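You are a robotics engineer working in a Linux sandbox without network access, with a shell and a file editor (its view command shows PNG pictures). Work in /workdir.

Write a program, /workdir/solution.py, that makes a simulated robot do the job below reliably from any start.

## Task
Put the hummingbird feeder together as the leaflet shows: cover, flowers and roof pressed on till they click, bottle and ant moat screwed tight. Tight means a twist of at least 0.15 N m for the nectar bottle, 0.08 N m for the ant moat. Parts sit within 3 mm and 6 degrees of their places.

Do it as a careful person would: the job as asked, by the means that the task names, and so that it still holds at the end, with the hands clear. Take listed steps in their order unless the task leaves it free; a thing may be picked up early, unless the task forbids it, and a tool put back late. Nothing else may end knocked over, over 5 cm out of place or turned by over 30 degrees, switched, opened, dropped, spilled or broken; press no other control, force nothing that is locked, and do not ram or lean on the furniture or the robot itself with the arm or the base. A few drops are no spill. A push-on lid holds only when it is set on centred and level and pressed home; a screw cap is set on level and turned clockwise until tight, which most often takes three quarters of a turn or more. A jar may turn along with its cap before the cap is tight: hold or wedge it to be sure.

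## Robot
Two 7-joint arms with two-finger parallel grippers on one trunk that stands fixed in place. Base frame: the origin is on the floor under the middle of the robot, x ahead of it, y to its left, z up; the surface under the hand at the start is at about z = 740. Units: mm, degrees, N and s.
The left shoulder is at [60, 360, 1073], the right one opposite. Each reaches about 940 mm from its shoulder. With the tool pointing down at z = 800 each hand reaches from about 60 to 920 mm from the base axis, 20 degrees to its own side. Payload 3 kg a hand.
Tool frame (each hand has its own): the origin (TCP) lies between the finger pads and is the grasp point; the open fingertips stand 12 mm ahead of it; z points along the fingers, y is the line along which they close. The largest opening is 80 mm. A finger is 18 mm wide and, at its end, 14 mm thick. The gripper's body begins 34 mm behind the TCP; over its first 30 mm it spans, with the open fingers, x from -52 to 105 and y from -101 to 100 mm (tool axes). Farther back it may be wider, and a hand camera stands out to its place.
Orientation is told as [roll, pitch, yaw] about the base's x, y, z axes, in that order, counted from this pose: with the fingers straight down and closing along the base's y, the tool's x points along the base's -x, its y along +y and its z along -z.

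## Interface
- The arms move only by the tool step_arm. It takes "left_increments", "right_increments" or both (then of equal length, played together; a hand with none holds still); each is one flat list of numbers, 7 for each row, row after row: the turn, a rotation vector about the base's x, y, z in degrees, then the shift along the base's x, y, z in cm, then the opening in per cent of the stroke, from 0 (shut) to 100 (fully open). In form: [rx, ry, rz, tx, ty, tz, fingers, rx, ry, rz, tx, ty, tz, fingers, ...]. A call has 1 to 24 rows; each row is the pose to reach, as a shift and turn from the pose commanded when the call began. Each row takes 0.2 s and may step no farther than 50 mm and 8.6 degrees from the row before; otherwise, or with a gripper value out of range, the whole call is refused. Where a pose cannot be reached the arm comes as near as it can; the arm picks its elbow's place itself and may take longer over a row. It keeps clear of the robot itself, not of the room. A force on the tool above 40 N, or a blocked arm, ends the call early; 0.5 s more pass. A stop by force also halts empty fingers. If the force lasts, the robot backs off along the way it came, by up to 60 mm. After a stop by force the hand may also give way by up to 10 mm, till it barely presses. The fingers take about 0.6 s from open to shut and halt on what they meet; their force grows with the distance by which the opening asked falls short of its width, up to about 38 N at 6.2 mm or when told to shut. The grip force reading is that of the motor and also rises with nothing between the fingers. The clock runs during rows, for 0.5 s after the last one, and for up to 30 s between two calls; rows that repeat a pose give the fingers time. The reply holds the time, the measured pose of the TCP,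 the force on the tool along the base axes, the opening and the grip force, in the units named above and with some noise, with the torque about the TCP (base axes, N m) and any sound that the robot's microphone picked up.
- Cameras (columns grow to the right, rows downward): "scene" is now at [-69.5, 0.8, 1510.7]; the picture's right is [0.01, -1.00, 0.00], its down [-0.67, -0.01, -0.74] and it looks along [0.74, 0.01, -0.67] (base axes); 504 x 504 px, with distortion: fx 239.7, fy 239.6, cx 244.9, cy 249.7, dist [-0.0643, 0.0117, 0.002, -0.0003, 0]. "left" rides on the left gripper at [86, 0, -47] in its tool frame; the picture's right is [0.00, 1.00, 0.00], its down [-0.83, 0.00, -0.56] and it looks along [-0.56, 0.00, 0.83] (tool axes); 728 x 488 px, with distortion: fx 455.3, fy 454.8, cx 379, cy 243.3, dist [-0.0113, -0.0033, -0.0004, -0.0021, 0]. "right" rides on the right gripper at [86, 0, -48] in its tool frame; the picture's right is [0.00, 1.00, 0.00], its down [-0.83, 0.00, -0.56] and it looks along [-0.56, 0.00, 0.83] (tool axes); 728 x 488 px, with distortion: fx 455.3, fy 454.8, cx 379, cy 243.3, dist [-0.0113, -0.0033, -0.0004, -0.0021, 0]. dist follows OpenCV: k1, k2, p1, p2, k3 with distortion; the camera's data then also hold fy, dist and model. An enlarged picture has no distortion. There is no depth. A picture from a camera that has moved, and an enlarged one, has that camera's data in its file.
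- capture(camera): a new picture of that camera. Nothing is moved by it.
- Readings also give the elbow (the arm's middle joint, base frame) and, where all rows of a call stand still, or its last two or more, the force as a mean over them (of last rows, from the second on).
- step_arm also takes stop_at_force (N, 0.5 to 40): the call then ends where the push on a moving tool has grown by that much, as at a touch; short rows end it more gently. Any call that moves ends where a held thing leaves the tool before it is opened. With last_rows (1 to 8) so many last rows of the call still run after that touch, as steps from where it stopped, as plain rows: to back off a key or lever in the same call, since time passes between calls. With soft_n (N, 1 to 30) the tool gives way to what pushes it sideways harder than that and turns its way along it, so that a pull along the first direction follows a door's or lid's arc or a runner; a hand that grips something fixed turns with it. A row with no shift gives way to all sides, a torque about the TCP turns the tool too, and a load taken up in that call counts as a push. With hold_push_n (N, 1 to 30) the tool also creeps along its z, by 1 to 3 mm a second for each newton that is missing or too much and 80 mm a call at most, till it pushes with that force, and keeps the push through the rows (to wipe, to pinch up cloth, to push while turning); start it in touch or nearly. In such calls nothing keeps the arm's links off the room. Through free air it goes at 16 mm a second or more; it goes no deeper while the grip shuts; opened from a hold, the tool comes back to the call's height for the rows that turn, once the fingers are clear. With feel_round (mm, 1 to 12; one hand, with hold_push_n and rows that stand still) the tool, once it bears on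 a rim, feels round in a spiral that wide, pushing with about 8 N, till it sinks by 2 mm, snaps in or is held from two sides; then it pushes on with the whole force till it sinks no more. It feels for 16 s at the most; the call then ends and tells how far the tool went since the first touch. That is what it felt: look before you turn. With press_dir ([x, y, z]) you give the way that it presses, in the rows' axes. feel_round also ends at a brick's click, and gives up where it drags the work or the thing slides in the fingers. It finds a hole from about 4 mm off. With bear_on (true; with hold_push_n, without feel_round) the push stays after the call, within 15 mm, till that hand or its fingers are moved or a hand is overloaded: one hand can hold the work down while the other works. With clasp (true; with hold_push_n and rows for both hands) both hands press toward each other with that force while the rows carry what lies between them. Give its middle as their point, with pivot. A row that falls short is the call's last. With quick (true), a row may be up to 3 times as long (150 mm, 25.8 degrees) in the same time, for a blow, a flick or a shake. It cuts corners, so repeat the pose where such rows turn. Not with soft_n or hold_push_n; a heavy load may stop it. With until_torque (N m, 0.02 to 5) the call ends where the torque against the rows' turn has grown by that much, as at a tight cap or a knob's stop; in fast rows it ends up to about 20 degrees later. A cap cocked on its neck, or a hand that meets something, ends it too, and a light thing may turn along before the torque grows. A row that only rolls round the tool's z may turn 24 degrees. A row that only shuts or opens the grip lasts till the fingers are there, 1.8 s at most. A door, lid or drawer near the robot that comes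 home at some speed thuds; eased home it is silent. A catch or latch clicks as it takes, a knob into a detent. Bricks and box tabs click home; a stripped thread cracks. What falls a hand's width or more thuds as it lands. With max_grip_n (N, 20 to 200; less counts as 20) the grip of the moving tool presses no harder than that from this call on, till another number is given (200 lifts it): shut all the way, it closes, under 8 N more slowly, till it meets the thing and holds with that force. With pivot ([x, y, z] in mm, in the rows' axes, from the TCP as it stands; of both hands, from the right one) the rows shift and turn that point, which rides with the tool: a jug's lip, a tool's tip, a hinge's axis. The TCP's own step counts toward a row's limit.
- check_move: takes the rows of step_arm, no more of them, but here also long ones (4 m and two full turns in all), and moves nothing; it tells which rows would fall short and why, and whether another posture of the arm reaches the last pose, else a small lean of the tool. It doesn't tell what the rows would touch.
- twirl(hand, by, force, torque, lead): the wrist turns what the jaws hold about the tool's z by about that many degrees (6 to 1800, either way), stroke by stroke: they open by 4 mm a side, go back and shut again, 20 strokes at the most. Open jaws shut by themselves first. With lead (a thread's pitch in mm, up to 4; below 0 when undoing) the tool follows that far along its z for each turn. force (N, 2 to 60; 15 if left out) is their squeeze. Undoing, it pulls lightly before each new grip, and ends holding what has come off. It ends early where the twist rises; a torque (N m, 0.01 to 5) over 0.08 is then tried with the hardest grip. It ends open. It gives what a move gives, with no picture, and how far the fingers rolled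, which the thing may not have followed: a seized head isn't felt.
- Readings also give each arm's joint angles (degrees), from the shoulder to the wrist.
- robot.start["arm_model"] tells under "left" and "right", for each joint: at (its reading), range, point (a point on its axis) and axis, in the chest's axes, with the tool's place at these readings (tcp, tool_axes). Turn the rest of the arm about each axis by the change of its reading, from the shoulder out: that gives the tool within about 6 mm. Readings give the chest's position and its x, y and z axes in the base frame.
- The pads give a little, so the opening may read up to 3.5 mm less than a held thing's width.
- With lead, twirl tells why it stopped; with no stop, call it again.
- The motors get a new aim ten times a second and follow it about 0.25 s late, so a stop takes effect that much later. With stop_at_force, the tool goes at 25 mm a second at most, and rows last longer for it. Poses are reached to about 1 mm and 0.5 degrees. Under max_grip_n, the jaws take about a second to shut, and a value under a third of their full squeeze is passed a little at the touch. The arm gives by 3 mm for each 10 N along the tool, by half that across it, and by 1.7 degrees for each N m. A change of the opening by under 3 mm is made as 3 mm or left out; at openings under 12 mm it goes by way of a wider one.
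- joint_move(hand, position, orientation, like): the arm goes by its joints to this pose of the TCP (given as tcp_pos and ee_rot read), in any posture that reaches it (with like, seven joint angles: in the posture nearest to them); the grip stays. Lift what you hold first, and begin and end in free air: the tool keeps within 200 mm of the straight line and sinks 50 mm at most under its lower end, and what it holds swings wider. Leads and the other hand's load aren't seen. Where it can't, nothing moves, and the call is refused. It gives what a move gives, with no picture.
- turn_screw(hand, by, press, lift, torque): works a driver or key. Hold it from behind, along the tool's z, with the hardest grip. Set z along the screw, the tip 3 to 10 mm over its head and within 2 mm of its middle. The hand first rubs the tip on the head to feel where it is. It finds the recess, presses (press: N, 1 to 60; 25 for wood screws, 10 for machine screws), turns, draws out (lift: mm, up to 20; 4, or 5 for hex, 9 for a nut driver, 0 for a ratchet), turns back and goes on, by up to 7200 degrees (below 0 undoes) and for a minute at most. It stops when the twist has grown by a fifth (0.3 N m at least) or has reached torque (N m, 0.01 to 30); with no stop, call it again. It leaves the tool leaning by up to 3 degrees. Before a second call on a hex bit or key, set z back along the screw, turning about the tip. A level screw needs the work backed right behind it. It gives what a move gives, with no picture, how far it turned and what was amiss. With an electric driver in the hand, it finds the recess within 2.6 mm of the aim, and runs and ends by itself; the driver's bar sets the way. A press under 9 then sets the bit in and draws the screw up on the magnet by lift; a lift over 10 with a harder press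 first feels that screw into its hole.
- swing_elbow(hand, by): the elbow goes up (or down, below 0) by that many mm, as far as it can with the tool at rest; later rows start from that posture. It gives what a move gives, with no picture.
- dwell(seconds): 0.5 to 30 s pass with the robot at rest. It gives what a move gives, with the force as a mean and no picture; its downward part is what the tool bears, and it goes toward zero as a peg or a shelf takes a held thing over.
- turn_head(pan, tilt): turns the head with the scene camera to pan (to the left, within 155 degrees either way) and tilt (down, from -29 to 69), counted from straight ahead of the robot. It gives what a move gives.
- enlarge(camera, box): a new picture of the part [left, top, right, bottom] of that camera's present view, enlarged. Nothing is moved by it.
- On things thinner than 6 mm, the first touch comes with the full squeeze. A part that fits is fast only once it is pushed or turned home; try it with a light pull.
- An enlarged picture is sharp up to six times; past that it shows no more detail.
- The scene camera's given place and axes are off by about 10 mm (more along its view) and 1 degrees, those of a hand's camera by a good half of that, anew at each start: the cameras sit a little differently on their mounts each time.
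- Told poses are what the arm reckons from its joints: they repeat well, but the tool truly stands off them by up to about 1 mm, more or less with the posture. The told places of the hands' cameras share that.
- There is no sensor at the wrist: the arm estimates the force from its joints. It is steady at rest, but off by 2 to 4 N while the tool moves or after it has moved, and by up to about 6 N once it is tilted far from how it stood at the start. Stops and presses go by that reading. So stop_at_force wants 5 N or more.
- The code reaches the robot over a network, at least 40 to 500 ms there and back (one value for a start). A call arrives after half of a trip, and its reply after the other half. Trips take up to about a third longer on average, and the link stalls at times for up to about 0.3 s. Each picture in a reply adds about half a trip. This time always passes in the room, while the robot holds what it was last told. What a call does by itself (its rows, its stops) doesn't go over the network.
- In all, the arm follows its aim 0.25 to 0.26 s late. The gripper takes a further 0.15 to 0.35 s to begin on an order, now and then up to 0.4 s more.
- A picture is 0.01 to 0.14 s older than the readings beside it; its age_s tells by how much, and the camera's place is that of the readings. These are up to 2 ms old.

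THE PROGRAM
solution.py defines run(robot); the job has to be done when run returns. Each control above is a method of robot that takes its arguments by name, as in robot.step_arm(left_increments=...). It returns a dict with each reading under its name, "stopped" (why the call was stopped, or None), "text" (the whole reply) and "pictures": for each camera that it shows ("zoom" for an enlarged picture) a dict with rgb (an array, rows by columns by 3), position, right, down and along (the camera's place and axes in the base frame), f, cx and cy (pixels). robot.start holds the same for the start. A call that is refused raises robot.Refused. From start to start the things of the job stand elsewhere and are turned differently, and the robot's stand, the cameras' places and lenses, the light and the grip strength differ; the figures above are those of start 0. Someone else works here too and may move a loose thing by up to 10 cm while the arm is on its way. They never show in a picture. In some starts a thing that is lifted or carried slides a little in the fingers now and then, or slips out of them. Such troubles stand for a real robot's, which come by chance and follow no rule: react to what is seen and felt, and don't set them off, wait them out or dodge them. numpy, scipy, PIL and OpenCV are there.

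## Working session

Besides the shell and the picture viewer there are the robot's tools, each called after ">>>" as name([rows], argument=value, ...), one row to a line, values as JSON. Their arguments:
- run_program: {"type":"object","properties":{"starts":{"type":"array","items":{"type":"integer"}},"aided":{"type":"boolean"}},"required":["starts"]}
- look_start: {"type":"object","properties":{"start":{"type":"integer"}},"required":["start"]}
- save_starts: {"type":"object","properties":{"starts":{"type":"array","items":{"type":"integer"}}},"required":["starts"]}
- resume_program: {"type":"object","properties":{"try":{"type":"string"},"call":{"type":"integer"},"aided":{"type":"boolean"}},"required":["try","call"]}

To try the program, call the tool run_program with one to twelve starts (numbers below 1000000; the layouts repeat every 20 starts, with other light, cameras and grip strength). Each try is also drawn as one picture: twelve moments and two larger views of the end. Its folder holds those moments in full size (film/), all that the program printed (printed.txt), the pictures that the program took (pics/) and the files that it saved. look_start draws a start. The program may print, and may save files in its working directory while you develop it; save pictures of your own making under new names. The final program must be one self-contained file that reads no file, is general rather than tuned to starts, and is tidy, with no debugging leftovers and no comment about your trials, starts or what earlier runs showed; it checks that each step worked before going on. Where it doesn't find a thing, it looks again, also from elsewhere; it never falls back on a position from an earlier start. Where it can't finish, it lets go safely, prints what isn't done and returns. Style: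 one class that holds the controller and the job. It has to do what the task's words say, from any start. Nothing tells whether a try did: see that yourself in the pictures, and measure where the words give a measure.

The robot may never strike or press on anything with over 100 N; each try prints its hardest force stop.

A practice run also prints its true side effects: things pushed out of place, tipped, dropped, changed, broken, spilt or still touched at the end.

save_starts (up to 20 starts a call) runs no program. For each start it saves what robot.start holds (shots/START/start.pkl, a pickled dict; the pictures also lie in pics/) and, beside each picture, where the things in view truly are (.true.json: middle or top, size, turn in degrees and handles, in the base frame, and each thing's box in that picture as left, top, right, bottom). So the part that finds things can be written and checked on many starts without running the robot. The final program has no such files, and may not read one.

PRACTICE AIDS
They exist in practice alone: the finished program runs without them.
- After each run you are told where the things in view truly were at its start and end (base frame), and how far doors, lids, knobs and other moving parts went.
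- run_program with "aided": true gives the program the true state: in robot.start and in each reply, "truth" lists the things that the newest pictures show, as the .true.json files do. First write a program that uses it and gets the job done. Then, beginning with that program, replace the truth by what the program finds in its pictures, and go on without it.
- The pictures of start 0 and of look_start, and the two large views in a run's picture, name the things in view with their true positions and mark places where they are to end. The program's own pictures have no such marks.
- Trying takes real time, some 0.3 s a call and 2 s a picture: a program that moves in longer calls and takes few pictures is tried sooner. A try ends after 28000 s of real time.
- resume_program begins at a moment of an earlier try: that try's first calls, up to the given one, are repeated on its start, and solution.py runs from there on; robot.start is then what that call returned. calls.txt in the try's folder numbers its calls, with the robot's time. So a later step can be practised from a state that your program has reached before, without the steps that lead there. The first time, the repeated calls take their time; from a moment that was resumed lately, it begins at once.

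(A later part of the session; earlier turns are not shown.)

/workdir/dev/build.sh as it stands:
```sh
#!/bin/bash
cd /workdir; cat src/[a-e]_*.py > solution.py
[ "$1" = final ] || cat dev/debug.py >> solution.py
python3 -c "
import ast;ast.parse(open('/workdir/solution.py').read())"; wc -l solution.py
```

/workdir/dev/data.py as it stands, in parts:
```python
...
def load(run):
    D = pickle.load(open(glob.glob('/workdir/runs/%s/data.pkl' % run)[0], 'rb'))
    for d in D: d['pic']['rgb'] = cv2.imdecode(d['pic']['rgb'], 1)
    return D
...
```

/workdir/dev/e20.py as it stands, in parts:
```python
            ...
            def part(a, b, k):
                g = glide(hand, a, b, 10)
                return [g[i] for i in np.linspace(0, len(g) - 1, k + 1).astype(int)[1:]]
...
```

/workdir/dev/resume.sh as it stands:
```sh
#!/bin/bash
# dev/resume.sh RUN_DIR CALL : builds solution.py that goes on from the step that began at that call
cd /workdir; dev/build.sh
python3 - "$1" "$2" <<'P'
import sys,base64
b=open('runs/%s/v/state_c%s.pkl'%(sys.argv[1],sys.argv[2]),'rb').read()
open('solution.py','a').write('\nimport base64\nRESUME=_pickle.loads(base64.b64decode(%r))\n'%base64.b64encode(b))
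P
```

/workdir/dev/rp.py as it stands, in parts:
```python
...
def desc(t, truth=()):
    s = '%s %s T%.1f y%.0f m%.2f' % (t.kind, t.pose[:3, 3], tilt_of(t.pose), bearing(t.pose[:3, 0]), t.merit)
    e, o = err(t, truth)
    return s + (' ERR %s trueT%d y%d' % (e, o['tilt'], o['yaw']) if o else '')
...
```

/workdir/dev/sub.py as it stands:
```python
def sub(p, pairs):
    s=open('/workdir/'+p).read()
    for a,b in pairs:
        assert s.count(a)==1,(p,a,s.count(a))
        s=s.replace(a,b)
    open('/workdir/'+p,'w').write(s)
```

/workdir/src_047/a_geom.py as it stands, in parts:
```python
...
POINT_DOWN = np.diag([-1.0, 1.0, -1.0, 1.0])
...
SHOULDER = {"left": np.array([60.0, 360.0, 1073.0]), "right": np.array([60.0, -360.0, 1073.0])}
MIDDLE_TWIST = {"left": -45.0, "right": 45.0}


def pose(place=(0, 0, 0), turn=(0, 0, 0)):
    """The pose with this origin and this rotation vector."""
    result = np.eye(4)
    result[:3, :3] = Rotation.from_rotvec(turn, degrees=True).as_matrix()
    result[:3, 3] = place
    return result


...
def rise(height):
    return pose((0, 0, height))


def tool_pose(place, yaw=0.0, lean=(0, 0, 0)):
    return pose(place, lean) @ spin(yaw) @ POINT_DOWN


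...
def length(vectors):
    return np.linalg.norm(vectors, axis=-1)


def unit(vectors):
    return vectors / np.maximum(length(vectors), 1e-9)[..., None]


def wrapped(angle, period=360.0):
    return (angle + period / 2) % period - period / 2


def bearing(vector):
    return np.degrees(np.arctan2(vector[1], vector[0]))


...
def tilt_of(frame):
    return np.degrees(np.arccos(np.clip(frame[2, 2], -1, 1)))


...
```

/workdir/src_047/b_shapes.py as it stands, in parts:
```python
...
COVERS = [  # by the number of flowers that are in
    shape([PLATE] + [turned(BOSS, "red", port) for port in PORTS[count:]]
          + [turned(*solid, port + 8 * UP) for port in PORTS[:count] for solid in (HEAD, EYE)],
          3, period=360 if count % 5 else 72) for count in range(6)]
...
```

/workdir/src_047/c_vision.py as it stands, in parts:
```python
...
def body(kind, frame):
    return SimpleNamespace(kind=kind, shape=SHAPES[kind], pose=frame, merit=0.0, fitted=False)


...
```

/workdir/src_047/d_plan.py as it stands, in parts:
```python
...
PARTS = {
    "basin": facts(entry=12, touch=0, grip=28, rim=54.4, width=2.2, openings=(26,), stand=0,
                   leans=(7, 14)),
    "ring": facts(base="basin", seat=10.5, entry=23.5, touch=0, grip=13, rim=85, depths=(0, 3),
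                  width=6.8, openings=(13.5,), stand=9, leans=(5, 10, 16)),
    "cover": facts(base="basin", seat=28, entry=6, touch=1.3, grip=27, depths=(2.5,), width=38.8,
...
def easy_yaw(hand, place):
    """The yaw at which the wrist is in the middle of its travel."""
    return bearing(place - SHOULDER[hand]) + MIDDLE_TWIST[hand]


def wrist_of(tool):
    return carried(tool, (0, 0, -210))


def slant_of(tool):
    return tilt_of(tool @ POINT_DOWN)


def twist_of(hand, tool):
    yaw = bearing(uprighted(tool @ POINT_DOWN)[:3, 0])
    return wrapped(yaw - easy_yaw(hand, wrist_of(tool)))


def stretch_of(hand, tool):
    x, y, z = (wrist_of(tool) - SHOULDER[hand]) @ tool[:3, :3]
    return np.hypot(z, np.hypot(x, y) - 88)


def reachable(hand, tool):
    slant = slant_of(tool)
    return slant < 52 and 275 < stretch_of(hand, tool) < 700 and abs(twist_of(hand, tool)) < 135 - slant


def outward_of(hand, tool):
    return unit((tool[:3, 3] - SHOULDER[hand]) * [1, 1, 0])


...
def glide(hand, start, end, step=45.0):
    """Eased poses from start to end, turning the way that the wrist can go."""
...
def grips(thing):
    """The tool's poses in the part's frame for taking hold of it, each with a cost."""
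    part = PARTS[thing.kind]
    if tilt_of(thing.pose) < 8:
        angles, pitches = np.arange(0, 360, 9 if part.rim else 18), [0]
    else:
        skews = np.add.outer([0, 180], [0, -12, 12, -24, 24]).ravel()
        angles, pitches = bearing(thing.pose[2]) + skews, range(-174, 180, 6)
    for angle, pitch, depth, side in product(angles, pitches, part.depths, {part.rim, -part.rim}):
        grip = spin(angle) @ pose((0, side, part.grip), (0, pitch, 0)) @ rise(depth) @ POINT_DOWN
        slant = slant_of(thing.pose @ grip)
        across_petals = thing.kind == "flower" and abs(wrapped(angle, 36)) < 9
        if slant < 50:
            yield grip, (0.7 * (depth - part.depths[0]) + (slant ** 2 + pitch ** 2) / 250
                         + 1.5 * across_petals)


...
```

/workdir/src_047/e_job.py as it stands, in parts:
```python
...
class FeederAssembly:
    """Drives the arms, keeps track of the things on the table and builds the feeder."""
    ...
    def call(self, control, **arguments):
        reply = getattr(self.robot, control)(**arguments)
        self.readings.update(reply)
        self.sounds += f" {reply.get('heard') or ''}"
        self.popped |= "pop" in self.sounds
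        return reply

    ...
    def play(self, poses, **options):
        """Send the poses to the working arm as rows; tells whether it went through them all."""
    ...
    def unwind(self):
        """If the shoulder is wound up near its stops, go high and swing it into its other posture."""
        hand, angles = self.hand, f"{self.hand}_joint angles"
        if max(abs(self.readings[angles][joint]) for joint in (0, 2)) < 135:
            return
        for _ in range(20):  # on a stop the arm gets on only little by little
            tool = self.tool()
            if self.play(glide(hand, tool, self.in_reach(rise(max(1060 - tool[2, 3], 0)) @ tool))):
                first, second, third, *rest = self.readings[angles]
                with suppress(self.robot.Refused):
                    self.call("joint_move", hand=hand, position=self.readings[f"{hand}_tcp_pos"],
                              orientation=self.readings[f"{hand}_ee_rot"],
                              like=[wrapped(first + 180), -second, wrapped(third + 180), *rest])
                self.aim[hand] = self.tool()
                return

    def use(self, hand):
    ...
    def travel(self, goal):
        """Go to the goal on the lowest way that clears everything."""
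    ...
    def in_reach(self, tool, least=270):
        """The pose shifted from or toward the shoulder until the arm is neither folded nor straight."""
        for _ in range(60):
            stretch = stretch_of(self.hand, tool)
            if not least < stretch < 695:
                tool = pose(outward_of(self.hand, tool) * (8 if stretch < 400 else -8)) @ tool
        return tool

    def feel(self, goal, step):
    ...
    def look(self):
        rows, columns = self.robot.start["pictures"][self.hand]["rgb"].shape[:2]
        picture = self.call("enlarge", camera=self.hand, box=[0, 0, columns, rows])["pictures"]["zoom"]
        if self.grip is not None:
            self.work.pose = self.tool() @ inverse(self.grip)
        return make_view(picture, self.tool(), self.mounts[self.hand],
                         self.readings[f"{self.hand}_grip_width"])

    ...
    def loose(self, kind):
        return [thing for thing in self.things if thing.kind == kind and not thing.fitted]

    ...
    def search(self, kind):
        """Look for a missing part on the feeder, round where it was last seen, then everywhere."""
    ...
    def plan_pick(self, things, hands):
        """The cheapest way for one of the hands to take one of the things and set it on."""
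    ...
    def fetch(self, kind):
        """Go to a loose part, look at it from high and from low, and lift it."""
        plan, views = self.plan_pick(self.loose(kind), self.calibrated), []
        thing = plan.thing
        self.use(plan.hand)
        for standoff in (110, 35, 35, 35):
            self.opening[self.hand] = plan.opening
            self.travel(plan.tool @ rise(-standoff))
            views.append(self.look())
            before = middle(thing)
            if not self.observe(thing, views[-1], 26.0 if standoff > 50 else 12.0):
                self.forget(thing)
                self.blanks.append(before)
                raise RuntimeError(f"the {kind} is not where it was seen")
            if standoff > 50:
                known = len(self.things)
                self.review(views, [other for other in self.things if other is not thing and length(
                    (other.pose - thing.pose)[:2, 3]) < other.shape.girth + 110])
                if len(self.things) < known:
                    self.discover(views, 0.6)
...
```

```bash
cd /workdir && cat runs/047_start138/printed.txt | cut -c1-220 | tail -50; sed -n 1,60p dev/rp.py
```

```text
Mishap: the flower is not where it was seen.
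Mishap: the arm was stopped on its way.
Mishap: the arm was stopped on its way.
Mishap: the arm was stopped on its way.
Mishap: the arm was stopped on its way.
Mishap: the arm was stopped on its way.
Mishap: the arm was stopped on its way.
Mishap: the arm was stopped on its way.
Mishap: the arm was stopped on its way.
Mishap: the arm was stopped on its way.
Mishap: the arm was stopped on its way.
Not done: flower, washer, bottle, roof, moat.
import pickle, glob, sys, time, os
for _f in sorted(glob.glob('/workdir/src/[a-e]_*.py')): exec(compile(open(_f).read(), _f, 'exec'))
np.set_printoptions(suppress=True, linewidth=220, precision=1)
NAME = {'basin': 'feeder basin', 'ring': 'perch ring', 'washer': 'neck washer', 'cover': 'feeder cover', 'crown': 'feeder cover', 'flower': 'feeder flower', 'bottle': 'nectar bottle', 'roof': 'copper roof', 'moat': 'ant moat', 'flower tray': 'flower tray', 'perch tray': 'perch tray', 'leaflet': 'feeder leaflet'}
HH = {'basin': 34, 'ring': 11, 'washer': 5, 'cover': 36, 'crown': 36, 'flower': 24, 'bottle': 128, 'roof': 46, 'moat': 62, 'flower tray': 22, 'perch tray': 16, 'leaflet': 266}
def rdir(run): return glob.glob('/workdir/runs/%s' % run.replace('_', '_start', 1) if 'start' not in run else run)[0]
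def load(run, n):
    d = pickle.load(open('%s/v/%03d.pkl' % (rdir(run), n), 'rb')); d['pic']['rgb'] = cv2.imdecode(d['pic']['rgb'], 1); return d
def job(run, n):
    d = load(run, n); st = d['state']; j = FeederAssembly.__new__(FeederAssembly); j.work = None; j.things = []
    for k, v in st.items():
        if k != 'things': setattr(j, k, v)
    j.leads = []; j.flowers = st.get('flowers', 5 - len(st.get('ports', ())))
    for e in st['things']:
        t = body(e['kind'], e['pose']); t.fitted = e['fitted']; t.merit = e['merit']; j.things.append(t)
        if e['work']: j.work = t
        if t.kind == 'cover': t.shape = COVERS[j.flowers]
    if not hasattr(j, 'wanted'): j.wanted = {k: t.count for k, t in THINGS.items()}; j.misses = []
    j.tool = lambda hand=None: d['tool']
    j.readings = {j.hand + '_grip_width': d['width']}
    if run[:3] <= '023':
        M = pickle.load(open('/workdir/dev/mounts.pkl', 'rb')); j.mounts = {h: M[run, h] for h in SHOULDER}
    v = make_view(d['pic'], d['tool'], j.mounts[j.hand], d['width']); v.rgb = d['pic']['rgb']; v.tool = d['tool']; v.truth = d['truth']
    return j, v
def err(t, truth):
    c = [o for o in truth if o['name'] == NAME.get(t.kind)]
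    if not c: return None, None
    p = carried(t.pose, UP * HH[t.kind] / 2 + (66 * (t.kind == 'leaflet'), 0, 0)); o = min(c, key=lambda o: length(p - o['centre']))
    return p - o['centre'], o
def desc(t, truth=()):
    s = '%s %s T%.1f y%.0f m%.2f' % (t.kind, t.pose[:3, 3], tilt_of(t.pose), bearing(t.pose[:3, 0]), t.merit)
    e, o = err(t, truth)
    return s + (' ERR %s trueT%d y%d' % (e, o['tilt'], o['yaw']) if o else '')
def draw(v, things, label=''):
    im = v.rgb.copy(); im[v.free == 0] //= 2
    for t in things:
        for x, y in project(v, contour(t, v)[0])[0]:
            if 0 < x < 728 and 0 < y < 488: cv2.circle(im, (int(x * 8), int(y * 8)), 7, (0, 255, 0), -1, cv2.LINE_AA, 3)
    cv2.putText(im, label, (5, 22), 0, .7, (255, 255, 255), 2)
    return im
def sheet(ims, cols=2, sc=1.0):
    ims = [cv2.resize(i, None, fx=sc, fy=sc, interpolation=cv2.INTER_AREA) for i in ims]
    ims += [0 * ims[0]] * (-len(ims) % cols)
    cv2.imwrite('/workdir/pics/a.png', np.vstack([np.hstack(ims[k:k + cols]) for k in range(0, len(ims), cols)])[..., ::-1])
def looks(run, key):
    """numbers of the LOOKs that are followed by a log line containing key"""
    out, n = [], None
    for l in open(rdir(run) + '/log.txt'):
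        if ' LOOK ' in l: n = int(l.split('LOOK')[1].split()[0])
        elif key in l and n not in out: out.append(n)
    return out
```

```bash
cd /workdir && awk '/c188 .*=====/{p=1} p' runs/047_start129/log.txt | cut -c1-250 | head -75
```

```text
 423.8 c188  ===== plug_in flower
 423.8 c188    plan right flower [ 376.  -182.   766.2] T178.8 y-160 m0.85 cost134.5 open40 slant49 pitch132 gz8.7 tw-35
 434.8 c190    LOOK 48 right [ 441.8 -119.6  829.6] tw-36 sl49 j7 10.0 cpu139
 434.8 c190    observe True flower [ 375.1 -182.4  764.6] T179.2 y-160 m0.89
 434.8 c190    plan right flower [ 375.1 -182.4  764.6] T179.2 y-160 m0.89 cost137.4 open40 slant47 pitch132 gz8.7 tw10
 443.0 c192    LOOK 49 right [ 366.5 -150.9  779.6] tw7 sl47 j7 -6.1 cpu143
 443.0 c192    observe True flower [ 374.3 -182.7  765.5] T178.6 y-160 m0.91
 443.0 c192    plan right flower [ 374.6 -182.6  765.2] T178.7 y-160 m0.91 cost136.6 open40 slant47 pitch132 gz8.7 tw-39
 451.1 c194    LOOK 50 right [ 400.4 -162.5  781.1] tw-39 sl47 j7 14.3 cpu147
 451.1 c194    observe True flower [ 375.1 -182.8  765.8] T179.1 y-160 m0.94
 451.1 c194    plan right flower [ 374.8 -182.8  765.7] T179.2 y-160 m0.94 cost134.0 open40 slant47 pitch132 gz8.7 tw-14
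 458.0 c196    LOOK 51 right [ 384.2 -150.6  780.9] tw-16 sl47 j7 2.7 cpu151
 458.0 c196    observe True flower [ 374.5 -182.5  765.4] T178.8 y-160 m0.91
 458.0 c196    plan right flower [ 374.7 -182.6  765.6] T179.0 y-160 m0.91 cost135.0 open40 slant47 pitch132 gz8.7 tw-37
 468.9 c199    ARM right {'stop_at_force': 7} [380.7, -177.7, 757.8] [-0.7, 46.9, 40.2] F [-2.3, -0.9, 3.1] M [0.3, -0.39, 0.05] w 40.3 []
 470.2 c200    ARM right {} [380.7, -177.6, 757.6] [-0.6, 47.0, 40.4] F [-2.2, -0.6, 2.8] M [0.28, -0.38, 0.07] w 28.1 []
 472.0 c201      site [ 470. -400.  740.]
 476.1 c202       JOINTS [-40.1, 31.0, 8.2, 152.3, -64.8, -30.3, -8.8]
 479.3 c203      ARM right {'stop_at_force': 7} [466.1, -403.1, 763.6] [-0.3, -33.0, 39.5] F [-0.2, 2.9, -2.6] M [-0.05, 0.01, -0.11] w 28.1 ['stopped in row 12 (right hand): touch']
 479.3 c203      JOINTS [-45.5, 36.3, 14.3, 152.8, -53.7, -29.1, -22.0]
 480.6 c204      ARM right {} [466.1, -403.1, 763.6] [-0.3, -32.9, 39.6] F [-0.2, 2.9, -2.7] M [-0.05, 0.01, -0.12] w 38.0 []
 480.6 c204      JOINTS [-45.5, 36.3, 14.3, 152.8, -53.7, -29.0, -22.0]
 482.6 c205      FORGET flower [ 458.9 -409.   757.3] T99.1 y152 m0.91
 482.6 c205     RAISE hover RuntimeError('the flower needs another grip')
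 486.7 c207     ARM right {} [466.9, -428.4, 915.9] [-2.1, -15.8, 47.0] F [-0.6, 1.6, -1.6] M [0.05, -0.08, -0.05] w 38.0 ['right hand out of reach, approached as far as the arm can: row 6 (row 6: joint 5, 6 at its end (1 is at the shoulder); short b
 486.7 c207     JOINTS [-38.0, 13.7, 19.7, 126.8, -163.4, -32.9, 100.8]
 486.7 c207     RAISE move RuntimeError('the arm was stopped on its way')
 487.9 c208     ARM right {} [466.6, -428.4, 919.3] [-2.4, -16.1, 47.0] F [-1.0, 0.5, -1.3] M [0.11, -0.16, -0.08] w 38.0 ['right hand out of reach, approached as far as the arm can: row 2 (row 2: joint 5, 6 at its end (1 is at the shoulder); short b
 487.9 c208     JOINTS [-38.5, 13.1, 19.9, 127.2, -162.6, -33.0, 99.9]
 487.9 c208     RAISE move RuntimeError('the arm was stopped on its way')
 489.0 c209     ARM right {} [465.7, -428.0, 923.6] [-3.0, -16.4, 47.2] F [-0.1, 0.5, -2.0] M [0.13, 0.04, -0.04] w 38.0 ['right hand out of reach, approached as far as the arm can: row 2 (row 2: joint 5, 6 at its end (1 is at the shoulder); short by
 489.0 c209     JOINTS [-38.7, 12.1, 20.0, 127.7, -162.0, -32.8, 99.3]
 489.0 c209     RAISE move RuntimeError('the arm was stopped on its way')
 490.2 c210     ARM right {} [465.7, -427.7, 927.4] [-2.9, -16.4, 47.2] F [0.0, 2.4, -2.0] M [-0.03, -0.01, -0.09] w 38.0 ['right hand out of reach, approached as far as the arm can: row 2 (row 2: joint 5, 6 at its end (1 is at the shoulder); short b
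 490.2 c210     JOINTS [-38.6, 11.6, 19.9, 127.6, -162.0, -33.4, 99.5]
 490.2 c210     RAISE move RuntimeError('the arm was stopped on its way')
 491.4 c211     ARM right {} [465.0, -426.9, 931.4] [-3.7, -16.4, 46.9] F [-0.4, 0.7, -1.6] M [0.11, -0.04, -0.05] w 38.0 ['right hand out of reach, approached as far as the arm can: row 2 (row 2: joint 5, 6 at its end (1 is at the shoulder); short b
 491.4 c211     JOINTS [-43.9, 10.9, 26.2, 128.2, -164.1, -32.7, 102.3]
 491.4 c211     RAISE move RuntimeError('the arm was stopped on its way')
 492.6 c212     ARM right {} [464.6, -426.6, 933.7] [-4.0, -16.8, 47.0] F [-0.6, 1.6, -2.3] M [0.01, -0.08, -0.13] w 38.0 ['right hand out of reach, approached as far as the arm can: row 2 (row 2: joint 5, 6 at its end (1 is at the shoulder); short b
 492.6 c212     JOINTS [-44.5, 10.3, 26.4, 128.6, -163.1, -32.6, 101.2]
 492.6 c212     RAISE move RuntimeError('the arm was stopped on its way')
 493.8 c213     ARM right {} [464.6, -426.7, 937.1] [-4.0, -16.8, 47.0] F [-1.1, 1.0, -2.9] M [0.08, -0.1, -0.09] w 38.0 ['right hand out of reach, approached as far as the arm can: row 2 (row 2: joint 5, 6 at its end (1 is at the shoulder); short by
 493.8 c213     JOINTS [-44.5, 9.9, 26.3, 128.4, -163.0, -33.1, 101.2]
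 493.8 c213     RAISE move RuntimeError('the arm was stopped on its way')
 494.9 c214     ARM right {} [463.3, -425.7, 940.0] [-4.3, -17.2, 47.1] F [-1.2, 1.6, -2.1] M [-0.01, -0.1, -0.14] w 38.0 ['right hand out of reach, approached as far as the arm can: row 2 (row 2: joint 5, 6 at its end (1 is at the shoulder); short b
 494.9 c214     JOINTS [-45.1, 9.1, 26.6, 129.1, -161.9, -33.0, 99.9]
 494.9 c214     RAISE move RuntimeError('the arm was stopped on its way')
 496.2 c215     ARM right {} [463.4, -425.9, 943.2] [-4.7, -17.2, 47.2] F [-1.2, 1.0, -2.8] M [0.07, -0.1, -0.06] w 38.0 ['right hand out of reach, approached as far as the arm can: row 2 (row 2: joint 5, 6 at its end (1 is at the shoulder); short by
 496.2 c215     JOINTS [-50.3, 9.0, 32.5, 129.0, -163.6, -32.9, 101.9]
 496.2 c215     RAISE move RuntimeError('the arm was stopped on its way')
 496.2 c215  ===== withdraw
 497.4 c216    ARM right {} [459.9, -428.1, 944.7] [-4.7, -17.2, 45.6] F [-1.5, 1.1, -2.0] M [0.06, -0.06, -0.08] w 38.0 ['right hand out of reach, approached as far as the arm can: row 2 (row 2: joint 5, 6 at its end (1 is at the shoulder); short by
 497.4 c216    JOINTS [-50.7, 8.0, 32.1, 129.9, -162.8, -32.7, 102.2]
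 497.4 c216    RAISE move RuntimeError('the arm was stopped on its way')
 498.5 c217     ARM right {} [459.7, -428.4, 947.1] [-4.7, -17.2, 45.7] F [-1.4, 0.4, -1.5] M [0.14, -0.07, -0.08] w 38.0 ['right hand out of reach, approached as far as the arm can: row 2 (row 2: joint 5, 6 at its end (1 is at the shoulder); short b
 498.5 c217     JOINTS [-50.7, 7.7, 32.1, 129.8, -162.7, -33.1, 102.1]
 498.5 c217     RAISE move RuntimeError('the arm was stopped on its way')
 499.7 c218     ARM right {} [459.1, -427.6, 950.5] [-5.5, -17.3, 45.4] F [1.0, 2.0, -1.4] M [0.07, 0.11, -0.06] w 38.0 ['right hand out of reach, approached as far as the arm can: row 2 (row 2: joint 5, 6 at its end (1 is at the shoulder); short by 
 499.7 c218     JOINTS [-50.8, 6.5, 32.2, 130.4, -162.0, -32.8, 102.1]
 499.7 c218     RAISE move RuntimeError('the arm was stopped on its way')
 500.9 c219     ARM right {} [459.3, -426.7, 953.3] [-5.5, -17.3, 45.4] F [-0.2, 1.7, -2.0] M [0.06, -0.02, -0.08] w 38.0 ['right hand out of reach, approached as far as the arm can: row 2 (row 2: joint 5, 6 at its end (1 is at the shoulder); short b
 500.9 c219     JOINTS [-57.5, 6.8, 39.5, 130.2, -163.9, -32.9, 104.3]
 500.9 c219     RAISE move RuntimeError('the arm was stopped on its way')
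 502.1 c220     ARM right {} [458.6, -427.0, 956.2] [-5.8, -17.7, 45.4] F [-1.3, 0.8, -2.1] M [0.14, -0.11, -0.08] w 38.0 ['right hand out of reach, approached as far as the arm can: row 2 (row 2: joint 5, 6 at its end (1 is at the shoulder); short b
 502.1 c220     JOINTS [-58.2, 6.0, 39.7, 130.6, -162.5, -32.9, 102.6]
 502.1 c220     RAISE move RuntimeError('the arm was stopped on its way')
 503.3 c221     ARM right {} [458.0, -426.7, 958.4] [-6.1, -18.1, 45.6] F [-1.3, 1.3, -1.4] M [0.1, -0.16, -0.14] w 38.0 ['right hand out of reach, approached as far as the arm can: row 2 (row 2: joint 5, 6 at its end (1 is at the shoulder); short by
 503.3 c221     JOINTS [-66.2, 6.0, 47.8, 130.9, -163.1, -32.6, 103.1]
 503.3 c221     RAISE move RuntimeError('the arm was stopped on its way')
 504.5 c222     ARM right {} [457.9, -426.5, 962.2] [-6.1, -18.1, 45.6] F [0.1, 0.6, -2.1] M [0.19, -0.08, -0.14] w 38.0 ['right hand out of reach, approached as far as the arm can: row 2 (row 2: joint 5, 6 at its end (1 is at the shoulder); short by
 504.5 c222     JOINTS [-66.3, 5.5, 47.8, 130.8, -162.6, -33.2, 102.8]
 504.5 c222     RAISE move RuntimeError('the arm was stopped on its way')
 505.7 c223     ARM right {} [457.7, -425.8, 964.8] [-6.9, -18.1, 45.8] F [0.6, 0.8, -2.7] M [0.16, -0.05, -0.13] w 38.0 ['right hand out of reach, approached as far as the arm can: row 2 (row 2: joint 5, 6 at its end (1 is at the shoulder); short by
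 505.7 c223     JOINTS [-75.2, 5.3, 57.2, 131.2, -163.8, -32.7, 104.1]
```

```bash
cd /workdir && awk '/c193 .*=====/{p=1} p' runs/047_start138/log.txt | cut -c1-250 | head -40; python3 -c "
import pickle
st=pickle.load(open('shots/0/start.pkl','rb'))
import pprint; pprint.pprint(st['arm_model'])
print(st['right_joint angles'], st['right_tcp_pos'])"
```

```text
 400.5 c193  ===== plug_in flower
 400.5 c193    plan left flower [ 380.2 -109.4  765. ] T158.5 y-148 m0.91 cost118.5 open40 slant44 pitch114 gz11.3 tw-33
 416.7 c196     ARM left {} [316.1, -116.2, 907.9] [6.8, 41.7, -139.6] F [2.0, -0.8, -0.1] M [0.21, -0.05, 0.15] w 40.2 ['left hand out of reach, approached as far as the arm can: row 6 (row 6: the arm would meet the other arm; short by 10.0 mm and 2
 416.7 c196     RAISE move RuntimeError('the arm was stopped on its way')
 418.2 c197    plan left flower [ 380.2 -109.4  765. ] T158.5 y-148 m0.91 cost115.6 open40 slant44 pitch114 gz11.3 tw-33
 422.7 c198     ARM left {} [314.0, -119.1, 937.7] [6.4, 42.0, -140.3] F [1.0, -0.3, 1.8] M [0.06, -0.22, 0.15] w 40.2 ['left hand out of reach, approached as far as the arm can: row 2 (row 2: the arm would meet the other arm; short by 29.0 mm and 2.
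 422.7 c198     RAISE move RuntimeError('the arm was stopped on its way')
 424.2 c199    plan left flower [ 380.2 -109.4  765. ] T158.5 y-148 m0.91 cost115.6 open40 slant44 pitch114 gz11.3 tw-33
 428.8 c200     ARM left {} [313.0, -125.7, 953.4] [6.0, 42.3, -141.6] F [0.4, -0.5, -0.3] M [0.02, -0.12, 0.11] w 40.2 ['left hand out of reach, approached as far as the arm can: row 2 (row 2: the arm would meet the other arm; short by 11.0 mm and 1
 428.8 c200     RAISE move RuntimeError('the arm was stopped on its way')
 430.3 c201    plan left flower [ 380.2 -109.4  765. ] T158.5 y-148 m0.91 cost115.6 open40 slant44 pitch114 gz11.3 tw-33
 434.7 c202     ARM left {} [310.6, -129.8, 965.0] [4.6, 42.7, -143.4] F [3.2, 1.5, 0.1] M [-0.09, 0.14, 0.03] w 40.2 ['left hand out of reach, approached as far as the arm can: row 2 (row 2: the arm would meet the other arm; short by 12.0 mm and 0.0
 434.7 c202     RAISE move RuntimeError('the arm was stopped on its way')
 436.3 c203    plan left flower [ 380.2 -109.4  765. ] T158.5 y-148 m0.91 cost115.6 open40 slant44 pitch114 gz11.3 tw-33
 440.6 c204     ARM left {} [309.2, -134.0, 974.0] [4.1, 42.9, -144.2] F [2.0, -1.3, 1.4] M [0.11, 0.24, 0.14] w 40.2 ['left hand out of reach, approached as far as the arm can: row 2 (row 2: the arm would meet the other arm; short by 11.0 mm and 0.0
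 440.6 c204     RAISE move RuntimeError('the arm was stopped on its way')
 442.1 c205    plan left flower [ 380.2 -109.4  765. ] T158.5 y-148 m0.91 cost115.6 open40 slant44 pitch114 gz11.3 tw-33
 446.4 c206     ARM left {} [308.0, -138.1, 983.2] [3.2, 43.4, -145.4] F [0.6, -0.3, -0.8] M [-0.02, -0.19, -0.05] w 40.2 ['left hand out of reach, approached as far as the arm can: row 2 (row 2: the arm would meet the other arm; short by 14.0 mm and
 446.4 c206     RAISE move RuntimeError('the arm was stopped on its way')
 447.9 c207    plan left flower [ 380.2 -109.4  765. ] T158.5 y-148 m0.91 cost115.6 open40 slant44 pitch114 gz11.3 tw-33
 452.7 c208     ARM left {} [307.3, -141.0, 987.1] [2.2, 43.2, -146.6] F [0.6, -1.2, -1.0] M [0.1, -0.28, 0.04] w 40.2 ['left hand out of reach, approached as far as the arm can: row 3 (row 3: the arm would meet the other arm; short by 40.0 mm and 1.
 452.7 c208     RAISE move RuntimeError('the arm was stopped on its way')
 454.2 c209    plan left flower [ 380.2 -109.4  765. ] T158.5 y-148 m0.91 cost115.6 open40 slant44 pitch114 gz11.3 tw-33
 458.6 c210     ARM left {} [306.0, -142.6, 992.7] [1.7, 43.6, -147.3] F [1.8, -0.8, 1.2] M [-0.19, 0.14, -0.01] w 40.2 ['left hand out of reach, approached as far as the arm can: row 2 (row 2: the arm would meet the other arm; short by 3.0 mm and 0.
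 458.6 c210     RAISE move RuntimeError('the arm was stopped on its way')
 460.1 c211    plan left flower [ 380.2 -109.4  765. ] T158.5 y-148 m0.91 cost115.5 open40 slant44 pitch114 gz11.3 tw-33
 464.6 c212     ARM left {} [305.8, -145.6, 995.4] [1.4, 43.7, -147.9] F [2.5, -0.5, -1.0] M [-0.07, 0.07, 0.2] w 40.2 ['left hand out of reach, approached as far as the arm can: row 3 (row 3: the arm would meet the other arm; short by 42.0 mm and 0.
 464.6 c212     RAISE move RuntimeError('the arm was stopped on its way')
 466.1 c213    plan left flower [ 380.2 -109.4  765. ] T158.5 y-148 m0.91 cost115.5 open40 slant44 pitch114 gz11.3 tw-33
 470.8 c214     ARM left {} [305.2, -146.8, 998.1] [1.4, 43.7, -147.9] F [2.7, 0.0, 0.6] M [0.06, 0.06, 0.24] w 40.2 ['left hand out of reach, approached as far as the arm can: row 3 (row 3: the arm would meet the other arm; short by 42.0 mm and 0.0 
 470.8 c214     RAISE move RuntimeError('the arm was stopped on its way')
 470.8 c214  ===== withdraw
{'left': {'at': [4.3, -0.31, 0.4, 122.67, 0.04, 57.56, 4.65],
          'axis': [[0.0, 0.0, -1.0],
                   [0.0751, 0.9972, 0.0],
                   [0.0053, -0.0004, -1.0],
                   [0.082, 0.9966, 0.0],
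                   [-0.8418, 0.0693, 0.5353],
                   [0.0817, 0.9967, -0.0005],
                   [-0.0013, 0.0006, 1.0]],
          'point': [[60.0, 360.0, 0.0],
                    [60.0, 360.0, 0.0],
                    [58.3, 360.1, 316.0],
                    [140.5, 353.4, 316.4],
                    [507.8, 323.1, 180.6],
                    [507.8, 323.1, 180.6],
                    [595.6, 315.9, 73.7]],
          'range': [[-164.0, 164.0],
                    [-99.0, 99.0],
                    [-164.0, 164.0],
                    [6.0, 174.0],
                    [-164.0, 164.0],
                    [-33.0, 179.0],
                    [-209.0, 119.0]],
          'slides': [False, False, False, False, False, False, False],
          'tcp': [595.8, 315.8, -26.3],
          'tool_axes': [[-1.0, 0.0006, -0.0013],
                        [0.0006, 1.0, -0.0006],
                        [0.0013, -0.0006, -1.0]]},
 'right': {'at': [7.9, 0.07, 4.76, 115.64, 0.01, 64.34, 12.71],
           'axis': [[0.0, 0.0, 1.0],
                    [-0.1375, 0.9905, 0.0],
                    [0.0012, 0.0002, 1.0],
                    [-0.2193, 0.9757, 0.0001],
                    [0.8791, 0.1976, -0.4338],
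                    [-0.2192, 0.9757, 0.0003],
                    [-0.0008, 0.0001, -1.0]],
           'point': [[60.0, -360.0, 0.0],
                     [60.0, -360.0, 0.0],
                     [60.4, -359.9, 316.0],
                     [140.9, -341.9, 315.9],
                     [513.4, -258.1, 223.7],
                     [513.4, -258.1, 223.7],
                     [599.1, -238.8, 116.6]],
           'range': [[-164.0, 164.0],
                     [-99.0, 99.0],
                     [-164.0, 164.0],
                     [6.0, 174.0],
                     [-164.0, 164.0],
                     [-33.0, 179.0],
                     [-209.0, 119.0]],
           'slides': [False, False, False, False, False, False, False],
           'tcp': [599.1, -238.8, 16.6],
           'tool_axes': [[-1.0, 0.0008, 0.0008],
                         [0.0008, 1.0, 0.0001],
                         [-0.0008, 0.0001, -1.0]]}}
[7.9, 0.1, 4.8, 115.6, 0.0, 64.3, 12.7] [599.2, -238.6, 1089.6]
```

```bash
cd /workdir && cat > /tmp/p1.py <<'E'
exec(open('dev/sub.py').read())
sub('src/a_geom.py',[
('''MIDDLE_TWIST = {"left": -45.0, "right": 45.0}
''','''MIDDLE_TWIST = {"left": -45.0, "right": 45.0}
EASY_POSTURE = [0, 0, 0, 120, 0, 60, 0]
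''')])
sub('src/d_plan.py',[
('''def reachable(hand, tool):
    slant = slant_of(tool)
    return slant < 52 and 275 < stretch_of(hand, tool) < 700 and abs(twist_of(hand, tool)) < 135 - slant
''','''def bend_of(hand, tool):
    """The angle from the forearm down to the tool. Where it is small, the wrist flips over."""
    arm, axis, stretch = wrist_of(tool) - SHOULDER[hand], tool[:3, 2], stretch_of(hand, tool)
    out = unit(arm * [1, 1, 0])
    arm = arm - 88 * unit(out - axis * (out @ axis))
    corner = np.arccos((FOREARM ** 2 + stretch ** 2 - UPPER_ARM ** 2) / (2 * FOREARM * stretch))
    return np.degrees(np.arcsin(unit(arm)[2]) - corner - np.arctan2(axis[2], axis @ out)) - 12


def from_other_arm(hand, tool):
    return wrist_of(tool) - SHOULDER[hand] * [1, -1, 1]


def reachable(hand, tool):
    slant = slant_of(tool)
    return (slant < 52 and 275 < stretch_of(hand, tool) < 700 and abs(twist_of(hand, tool)) < 135 - slant
            and length(from_other_arm(hand, tool)) > 320 and (slant < 4 or bend_of(hand, tool) > 10))
'''),
('''    part = PARTS[thing.kind]
    if tilt_of(thing.pose) < 8:
        angles, pitches = np.arange(0, 360, 9 if part.rim else 18), [0]
    else:
        skews = np.add.outer([0, 180], [0, -12, 12, -24, 24]).ravel()
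        angles, pitches = bearing(thing.pose[2]) + skews, range(-174, 180, 6)
''','''    part, tilt = PARTS[thing.kind], tilt_of(thing.pose)
    angles, pitches = np.arange(0, 360, 9 if part.rim else 18), [0] if tilt < 8 else range(-174, 180, 6)
    if 8 <= tilt < 172:
        angles = bearing(thing.pose[2]) + np.add.outer([0, 180], [0, -12, 12, -24, 24]).ravel()
'''),
])
sub('src/a_geom.py',[('''MIDDLE_TWIST = {''','''UPPER_ARM, FOREARM = 326.6, 392.8
MIDDLE_TWIST = {''')])
sub('src/e_job.py',[
('''        """If the shoulder is wound up near its stops, go high and swing it into its other posture."""
        hand, angles = self.hand, f"{self.hand}_joint angles"
        if max(abs(self.readings[angles][joint]) for joint in (0, 2)) < 135:
            return
        for _ in range(20):  # on a stop the arm gets on only little by little
            tool = self.tool()
            if self.play(glide(hand, tool, self.in_reach(rise(max(1060 - tool[2, 3], 0)) @ tool))):
                first, second, third, *rest = self.readings[angles]
                with suppress(self.robot.Refused):
                    self.call("joint_move", hand=hand, position=self.readings[f"{hand}_tcp_pos"],
                              orientation=self.readings[f"{hand}_ee_rot"],
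                              like=[wrapped(first + 180), -second, wrapped(third + 180), *rest])
                self.aim[hand] = self.tool()
                return
''','''        """If a joint is wound up near its stop, go high and swing the arm into an easy posture."""
        hand = self.hand
        if max(abs(self.readings[f"{hand}_joint angles"][joint]) for joint in (0, 2, 4)) < 135:
            return
        high = self.in_reach(rise(max(1060 - self.tool()[2, 3], 0)) @ self.tool())
        for _ in range(20):  # on a stop the arm gets on only little by little
            if self.play(glide(hand, self.tool(), high)):
                break
        place = self.in_reach(tool_pose(high[:3, 3]), 320)[:3, 3]
        with suppress(self.robot.Refused):
            self.call("joint_move", hand=hand, position=list(map(float, place)), like=EASY_POSTURE,
                      orientation=[0, 0, float(easy_yaw(hand, place))])
        self.aim[hand] = self.tool()
'''),
('''        """The pose shifted from or toward the shoulder until the arm is neither folded nor straight."""
        for _ in range(60):
            stretch = stretch_of(self.hand, tool)
            if not least < stretch < 695:
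                tool = pose(outward_of(self.hand, tool) * (8 if stretch < 400 else -8)) @ tool
        return tool
''','''        """The pose shifted until the arm is not folded, not straight and not against the other one."""
        for _ in range(60):
            stretch, away = stretch_of(self.hand, tool), from_other_arm(self.hand, tool)
            if not least < stretch < 695:
                tool = pose(outward_of(self.hand, tool) * (8 if stretch < 400 else -8)) @ tool
            if length(away) < 310:
                tool = pose(8 * unit(away * [1, 1, 0])) @ tool
        return tool
'''),
('''            self.opening[self.hand] = plan.opening
            self.travel(plan.tool @ rise(-standoff))
            views.append(self.look())
''','''            self.opening[self.hand] = plan.opening
            self.misses.append(plan.tool)  # it stays a miss unless the arm gets there
            self.travel(plan.tool @ rise(-standoff))
            self.misses.pop()
            views.append(self.look())
'''),
])
E
python3 /tmp/p1.py && cat > /tmp/t1.py <<'E'
exec(open('dev/rp.py').read())
t=tool_pose((595.7,315.8,1046.9)); print(bend_of('left',t))
f=pose((466.1,-403.1,763.6)); f[:3,:3]=Rotation.from_euler('xyz',[-0.3,-33,39.5],True).as_matrix(); print(bend_of('right',f@POINT_DOWN))
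f=pose((380.7,-177.7,757.8)); f[:3,:3]=Rotation.from_euler('xyz',[-0.7,46.9,40.2],True).as_matrix(); print(bend_of('right',f@POINT_DOWN))
for d in (300,350,400,450,500,600,700):
    print(d,[ (round(bend_of('right',tool_pose((60+d,-360,z)))), round(stretch_of('right',tool_pose((60+d,-360,z))))) for z in (755,800,900,1000,1100)])
for run,c in (('047_start129',188),('047_start138',193)):
    st=pickle.load(open(f'runs/{run}/v/state_c{c}.pkl','rb'))
    j=FeederAssembly.__new__(FeederAssembly)
    for k,v in st.items(): setattr(j,k,v)
    j.things=[]
    for e in st['things']:
        t=body(e['kind'],e['pose']); t.fitted=e['fitted']; t.merit=e['merit']; j.things.append(t)
        if t.kind=='cover': t.shape=COVERS[j.flowers]
    j.tool=lambda hand=None: j.aim[j.hand]
    t0=time.time(); r=j.plan_pick(j.loose('flower'),j.calibrated)
    print(run,r.hand,desc(r.thing),r.cost,slant_of(r.tool),twist_of(r.hand,r.tool),bend_of(r.hand,r.tool),time.time()-t0)
E
python3 /tmp/t1.py
```

```text
58.24138032518498
-26.506445362406804
68.09974243614013
300 [(-5, 238), (5, 221), (32, 215), (55, 252), (73, 318)]
350 [(1, 283), (9, 269), (31, 265), (51, 296), (69, 353)]
400 [(6, 330), (13, 318), (31, 314), (49, 341), (66, 392)]
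450 [(11, 378), (17, 367), (33, 364), (49, 387), (65, 433)]
500 [(17, 426), (22, 417), (35, 414), (50, 434), (65, 475)]
600 [(28, 523), (32, 516), (43, 513), (55, 530), (68, 564)]
700 [(41, 621), (44, 615), (53, 613), (64, 627), (77, 656)]
047_start129 right flower [ 376.  -182.   766.2] T178.8 y-160 m0.85 134.67077748601628 49.063834522374464 -13.491254974665907 60.82834416983768 8.628206968307495
047_start138 left flower [ 380.2 -109.4  765. ] T158.5 y-148 m0.91 138.85072684690078 14.452272141610043 -43.23017429808061 23.946474234138073 9.10723876953125
```

```bash
cd /workdir && cat > /tmp/t2.py <<'E'
exec(open('dev/rp.py').read())
new=reachable
def old(hand, tool):
    slant = slant_of(tool)
    return slant < 52 and 275 < stretch_of(hand, tool) < 700 and abs(twist_of(hand, tool)) < 135 - slant
import re
for d in sorted(glob.glob('runs/047_start*'))+sorted(glob.glob('runs/046_start*')):
    for l in open(d+'/log.txt'):
        m=re.search(r'c(\d+) +===== (\w+) (\w+)',l)
        if not m or m[2] in ('stand_basin',): continue
        st=pickle.load(open(f'{d}/v/state_c{m[1]}.pkl','rb'))
        j=FeederAssembly.__new__(FeederAssembly)
        for k,v in st.items(): setattr(j,k,v)
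        j.things=[]
        for e in st['things']:
            t=body(e['kind'],e['pose']); t.fitted=e['fitted']; t.merit=e['merit']; j.things.append(t)
            if t.kind=='cover': t.shape=COVERS[j.flowers]
        j.tool=lambda hand=None: j.aim[j.hand]
        if not j.loose(m[3]): continue
        rs=[]
        for f in (old,new):
            reachable=f
            try: rs.append(j.plan_pick(j.loose(m[3]),j.calibrated))
            except RuntimeError as e: rs.append(None)
        if None in rs: print(d,m[0],rs,flush=True); continue
        if abs(rs[0].cost-rs[1].cost)>0.3:
            print(d,m[0],desc(rs[0].thing),[(r.hand,round(r.cost,1),round(slant_of(r.tool)),round(bend_of(r.hand,r.tool)),round(length(from_other_arm(r.hand,r.tool)))) for r in rs],flush=True)
print('done')
E
(python3 /tmp/t2.py > /tmp/t2.out 2>&1 &) ; dev/resume.sh 047_start129 188
```

```text
1707 solution.py
```

>>> resume_program(try="047_start129", call=188)

```text
start 129: the program ran to its end; ended at 1136 s after 329 calls; force stops 0; side effects: none; picture: runs/049_start129/film.png
truly, at the start (base frame, mm): feeder basin middle [614.0, 151.0, 757.0], turned 37.0 degrees; perch ring middle [672.0, 540.0, 757.0], turned -87.0 degrees; neck washer middle [611.0, 391.0, 754.0], turned -87.0 degrees; feeder cover middle [739.0, -57.0, 762.0], turned -91.0 degrees; feeder flower middle [613.0, -18.0, 759.0], turned -91.0 degrees; feeder flower middle [432.0, -184.0, 752.0], turned 15.0 degrees; feeder flower middle [594.0, -179.0, 756.0], turned 177.0 degrees; feeder flower middle [455.0, -36.0, 752.0], turned -58.0 degrees; feeder flower middle [610.0, -242.0, 759.0], turned 1.0 degrees; nectar bottle middle [753.0, -167.0, 808.0], turned -91.0 degrees; copper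 roof middle [735.0, 398.0, 769.0], turned -87.0 degrees; ant moat middle [692.0, -236.0, 775.0], turned -91.0 degrees; flower tray middle [693.0, -131.0, 751.0], turned -91.0 degrees; feeder leaflet middle [967.0, 201.0, 873.0], turned -89.0 degrees; perch tray middle [675.0, 495.0, 748.0], turned -87.0 degrees
truly, at the end (base frame, mm): feeder basin middle [480.0, 128.0, 757.0], turned -85.0 degrees; perch ring middle [481.0, 128.0, 756.0], turned -127.0 degrees; neck washer middle [481.0, 129.0, 784.0], turned -138.0 degrees; feeder cover middle [480.0, 128.0, 786.0], turned -43.0 degrees; feeder flower middle [485.0, 168.0, 788.0], turned -60.0 degrees; feeder flower middle [500.0, 93.0, 788.0], turned -149.0 degrees; feeder flower middle [453.0, 99.0, 788.0], turned 95.0 degrees; feeder flower middle [520.0, 136.0, 788.0], turned -86.0 degrees; feeder flower middle [444.0, 145.0, 788.0], turned 100.0 degrees; nectar bottle middle [480.0, 128.0, 851.0], turned -136.0 degrees; copper roof middle [480.0, 128.0, 928.0], turned 7.0 degrees; ant moat middle [480.0, 128.0, 970.0], turned 81.0 degrees; yellow t-shirt middle [610.0, 802.0, 762.0], its own corners (two of the hem, then the upper outer ends) [[633.0, 751.0, 743.0], [604.0, 806.0, 742.0], [672.0, 834.0, 741.0], [495.0, 758.0, 741.0]], the middle of its top edge [575.0, 847.0, 742.0], 22% lying open; perch tray middle [675.0, 495.0, 748.0], turned -87.0 degrees
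Mishap: the flower needs another grip.
The feeder is assembled.
```

```bash
cd /workdir && grep -n "plan\|FORGET\|JOINTS\|RAISE\|site\|new " runs/049_start129/log.txt | cut -c1-200 | head -24; cat /tmp/t2.out; dev/resume.sh 047_start138 193
```

```text
2: 424.1 c0    plan right flower [ 376.  -182.   766.2] T178.8 y-160 m0.85 cost134.7 open40 slant49 pitch132 gz8.7 tw-13
5: 434.9 c2    plan right flower [ 374.6 -182.3  765. ] T178.9 y-160 m0.88 cost135.5 open40 slant47 pitch132 gz8.7 tw-14
8: 442.4 c4    plan right flower [ 374.4 -182.5  765.3] T178.9 y-160 m0.90 cost135.5 open40 slant47 pitch132 gz8.7 tw-39
11: 451.1 c6    plan right flower [ 374.7 -183.   765.6] T179.1 y-160 m0.91 cost134.0 open40 slant47 pitch132 gz8.7 tw-14
14: 459.9 c8    plan right flower [ 374.7 -183.   765.7] T179.0 y-160 m0.91 cost134.3 open40 slant47 pitch132 gz8.7 tw-14
17: 472.9 c12      site [ 470. -400.  740.]
20: 483.8 c16      FORGET flower [ 468.6 -414.1  756.9] T99.2 y-179 m0.91
21: 483.8 c16     RAISE hover RuntimeError('the flower needs another grip')
23: 488.2 c19    new flower [ 468.7 -427.8  746.8] T48.9 y-78 m0.79
24: 488.2 c19    plan right flower [ 468.7 -427.8  746.8] T48.9 y-78 m0.79 cost14.4 open40 slant31 pitch18 gz21.1 tw33
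27: 496.8 c21    plan right flower [ 467.8 -426.6  744.2] T49.4 y-70 m0.90 cost14.3 open40 slant31 pitch18 gz21.1 tw32
30: 500.9 c23    plan right flower [ 467.9 -427.   744.4] T50.0 y-69 m0.86 cost14.5 open40 slant32 pitch18 gz21.1 tw32
33: 514.2 c28      JOINTS [-98.7, -35.8, 140.7, 113.1, 58.2, 46.5, -110.0]
37: 516.8 c30      JOINTS [-99.0, -36.0, 140.8, 112.7, 57.7, 46.6, -112.2]
38: 518.7 c31     JOINTS [-98.9, -41.9, 141.0, 111.1, 65.0, 46.2, -117.0]
40: 521.5 c32    JOINTS [-99.3, -43.4, 141.6, 110.4, 66.0, 46.1, -117.7]
43: 522.9 c33   JOINTS [-99.3, -43.4, 141.6, 110.4, 66.1, 46.0, -117.7]
44: 524.9 c34    JOINTS [-96.1, -38.5, 137.4, 112.2, 61.7, 48.5, -114.4]
45: 530.8 c36    JOINTS joint_move [16.5, 14.6, 33.1, 103.8, -8.4, 64.2, -39.4]
50: 532.8 c38    plan left washer [610.9 386.9 744. ] T0.0 y0 m0.80 cost20.3 open42 slant0 pitch0 gz13.4 tw24
55: 542.3 c41    plan left washer [610.4 391.2 752. ] T0.0 y0 m0.77 cost12.2 open42 slant0 pitch0 gz13.4 tw24
58: 544.8 c43    plan left washer [610.4 391.2 752. ] T0.0 y0 m0.75 cost12.2 open42 slant0 pitch0 gz13.4 tw24
71: 567.6 c56    plan right bottle [ 751.8 -170.1  745.7] T0.0 y-0 m0.82 cost11.4 open74 slant0 pitch0 gz113.0 tw-6
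75: 576.6 c59    plan right bottle [ 752.7 -168.2  744.5] T0.0 y-0 m0.85 cost6.4 open74 slant0 pitch0 gz113.0 tw-7
runs/047_start127 c196  ===== plug_in flower flower [464.8 -55.7 743.2] T49.6 y-5 m0.77 [('right', np.float64(18.4), 26, 8, 492), ('left', np.float64(24.1), 11, 16, 475)]
runs/047_start130 c173  ===== plug_in flower flower [514.4 -45.  744.6] T48.1 y-89 m0.91 [('right', np.float64(19.5), 20, 20, 536), ('right', np.float64(23.2), 31, 30, 506)]
runs/047_start131 c184  ===== plug_in flower flower [579.9 -98.7 744.9] T50.1 y6 m0.81 [('right', np.float64(19.2), 26, -1, 606), ('right', np.float64(20.9), 14, 11, 642)]
runs/047_start134 c189  ===== plug_in flower flower [609.3  12.4 745.6] T50.8 y-5 m0.85 [('right', np.float64(61.8), 28, -5, 586), ('left', np.float64(64.7), 17, 10, 614)]
runs/047_start134 c206  ===== lay_in washer washer [595.7 485.9 754.9] T8.7 y0 m0.80 [('left', np.float64(15.2), 9, 9, 980), ('left', np.float64(17.7), 4, 18, 989)]
runs/047_start135 c173  ===== plug_in flower flower [ 538.4 -229.1  745.1] T49.3 y-16 m0.88 [('right', np.float64(20.3), 19, -16, 732), ('left', np.float64(23.1), 19, 36, 428)]
runs/047_start136 c186  ===== plug_in flower flower [ 467.8 -120.5  744.5] T49.4 y31 m0.85 [('right', np.float64(15.8), 19, -14, 593), ('left', np.float64(19.8), 19, 14, 416)]
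runs/047_start136 c211  ===== plug_in flower flower [ 463.8 -306.7  745.2] T50.7 y23 m0.82 [('left', np.float64(20.7), 33, 26, 313), ('left', np.float64(24.8), 9, 46, 377)]
runs/047_start138 c167  ===== plug_in flower flower [472.3 -40.  743.8] T49.5 y-40 m0.81 [('right', np.float64(16.4), 26, -4, 503), ('right', np.float64(22.6), 16, 15, 516)]
runs/047_start138 c193  ===== plug_in flower flower [ 380.2 -109.4  765. ] T158.5 y-148 m0.91 [('left', np.float64(118.5), 44, 32, 299), ('left', np.float64(138.9), 14, 24, 365)]
runs/046_start114 c189  ===== lay_in washer washer [597.4 485.7 750.7] T10.2 y1 m0.86 [('left', np.float64(13.3), 10, 7, 980), ('left', np.float64(15.3), 5, 15, 987)]
runs/046_start115 c182  ===== plug_in flower flower [ 538.  -229.5  747.1] T48.3 y-17 m0.77 [('right', np.float64(21.5), 24, -24, 728), ('right', np.float64(24.2), 0, 16, 759)]
runs/046_start116 c159  ===== plug_in flower flower [ 466.9 -120.4  744.5] T49.7 y31 m0.77 [('right', np.float64(15.9), 20, -14, 593), ('left', np.float64(19.8), 20, 13, 415)]
runs/046_start116 c176  ===== plug_in flower flower [ 462.8 -306.3  744.1] T50.0 y24 m0.78 [('left', np.float64(21.1), 32, 26, 314), ('left', np.float64(24.7), 8, 47, 378)]
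runs/046_start118 c184  ===== plug_in flower flower [471.7 -40.6 743.4] T50.1 y-40 m0.82 [('right', np.float64(17.6), 26, -5, 501), ('left', np.float64(22.3), 8, 13, 505)]
runs/046_start123 c191  ===== plug_in flower flower [ 653.8 -173.3  747.5] T50.6 y-106 m0.88 [('right', np.float64(22.5), 12, 39, 774), ('right', np.float64(23.6), 12, 39, 774)]
done
1707 solution.py
```

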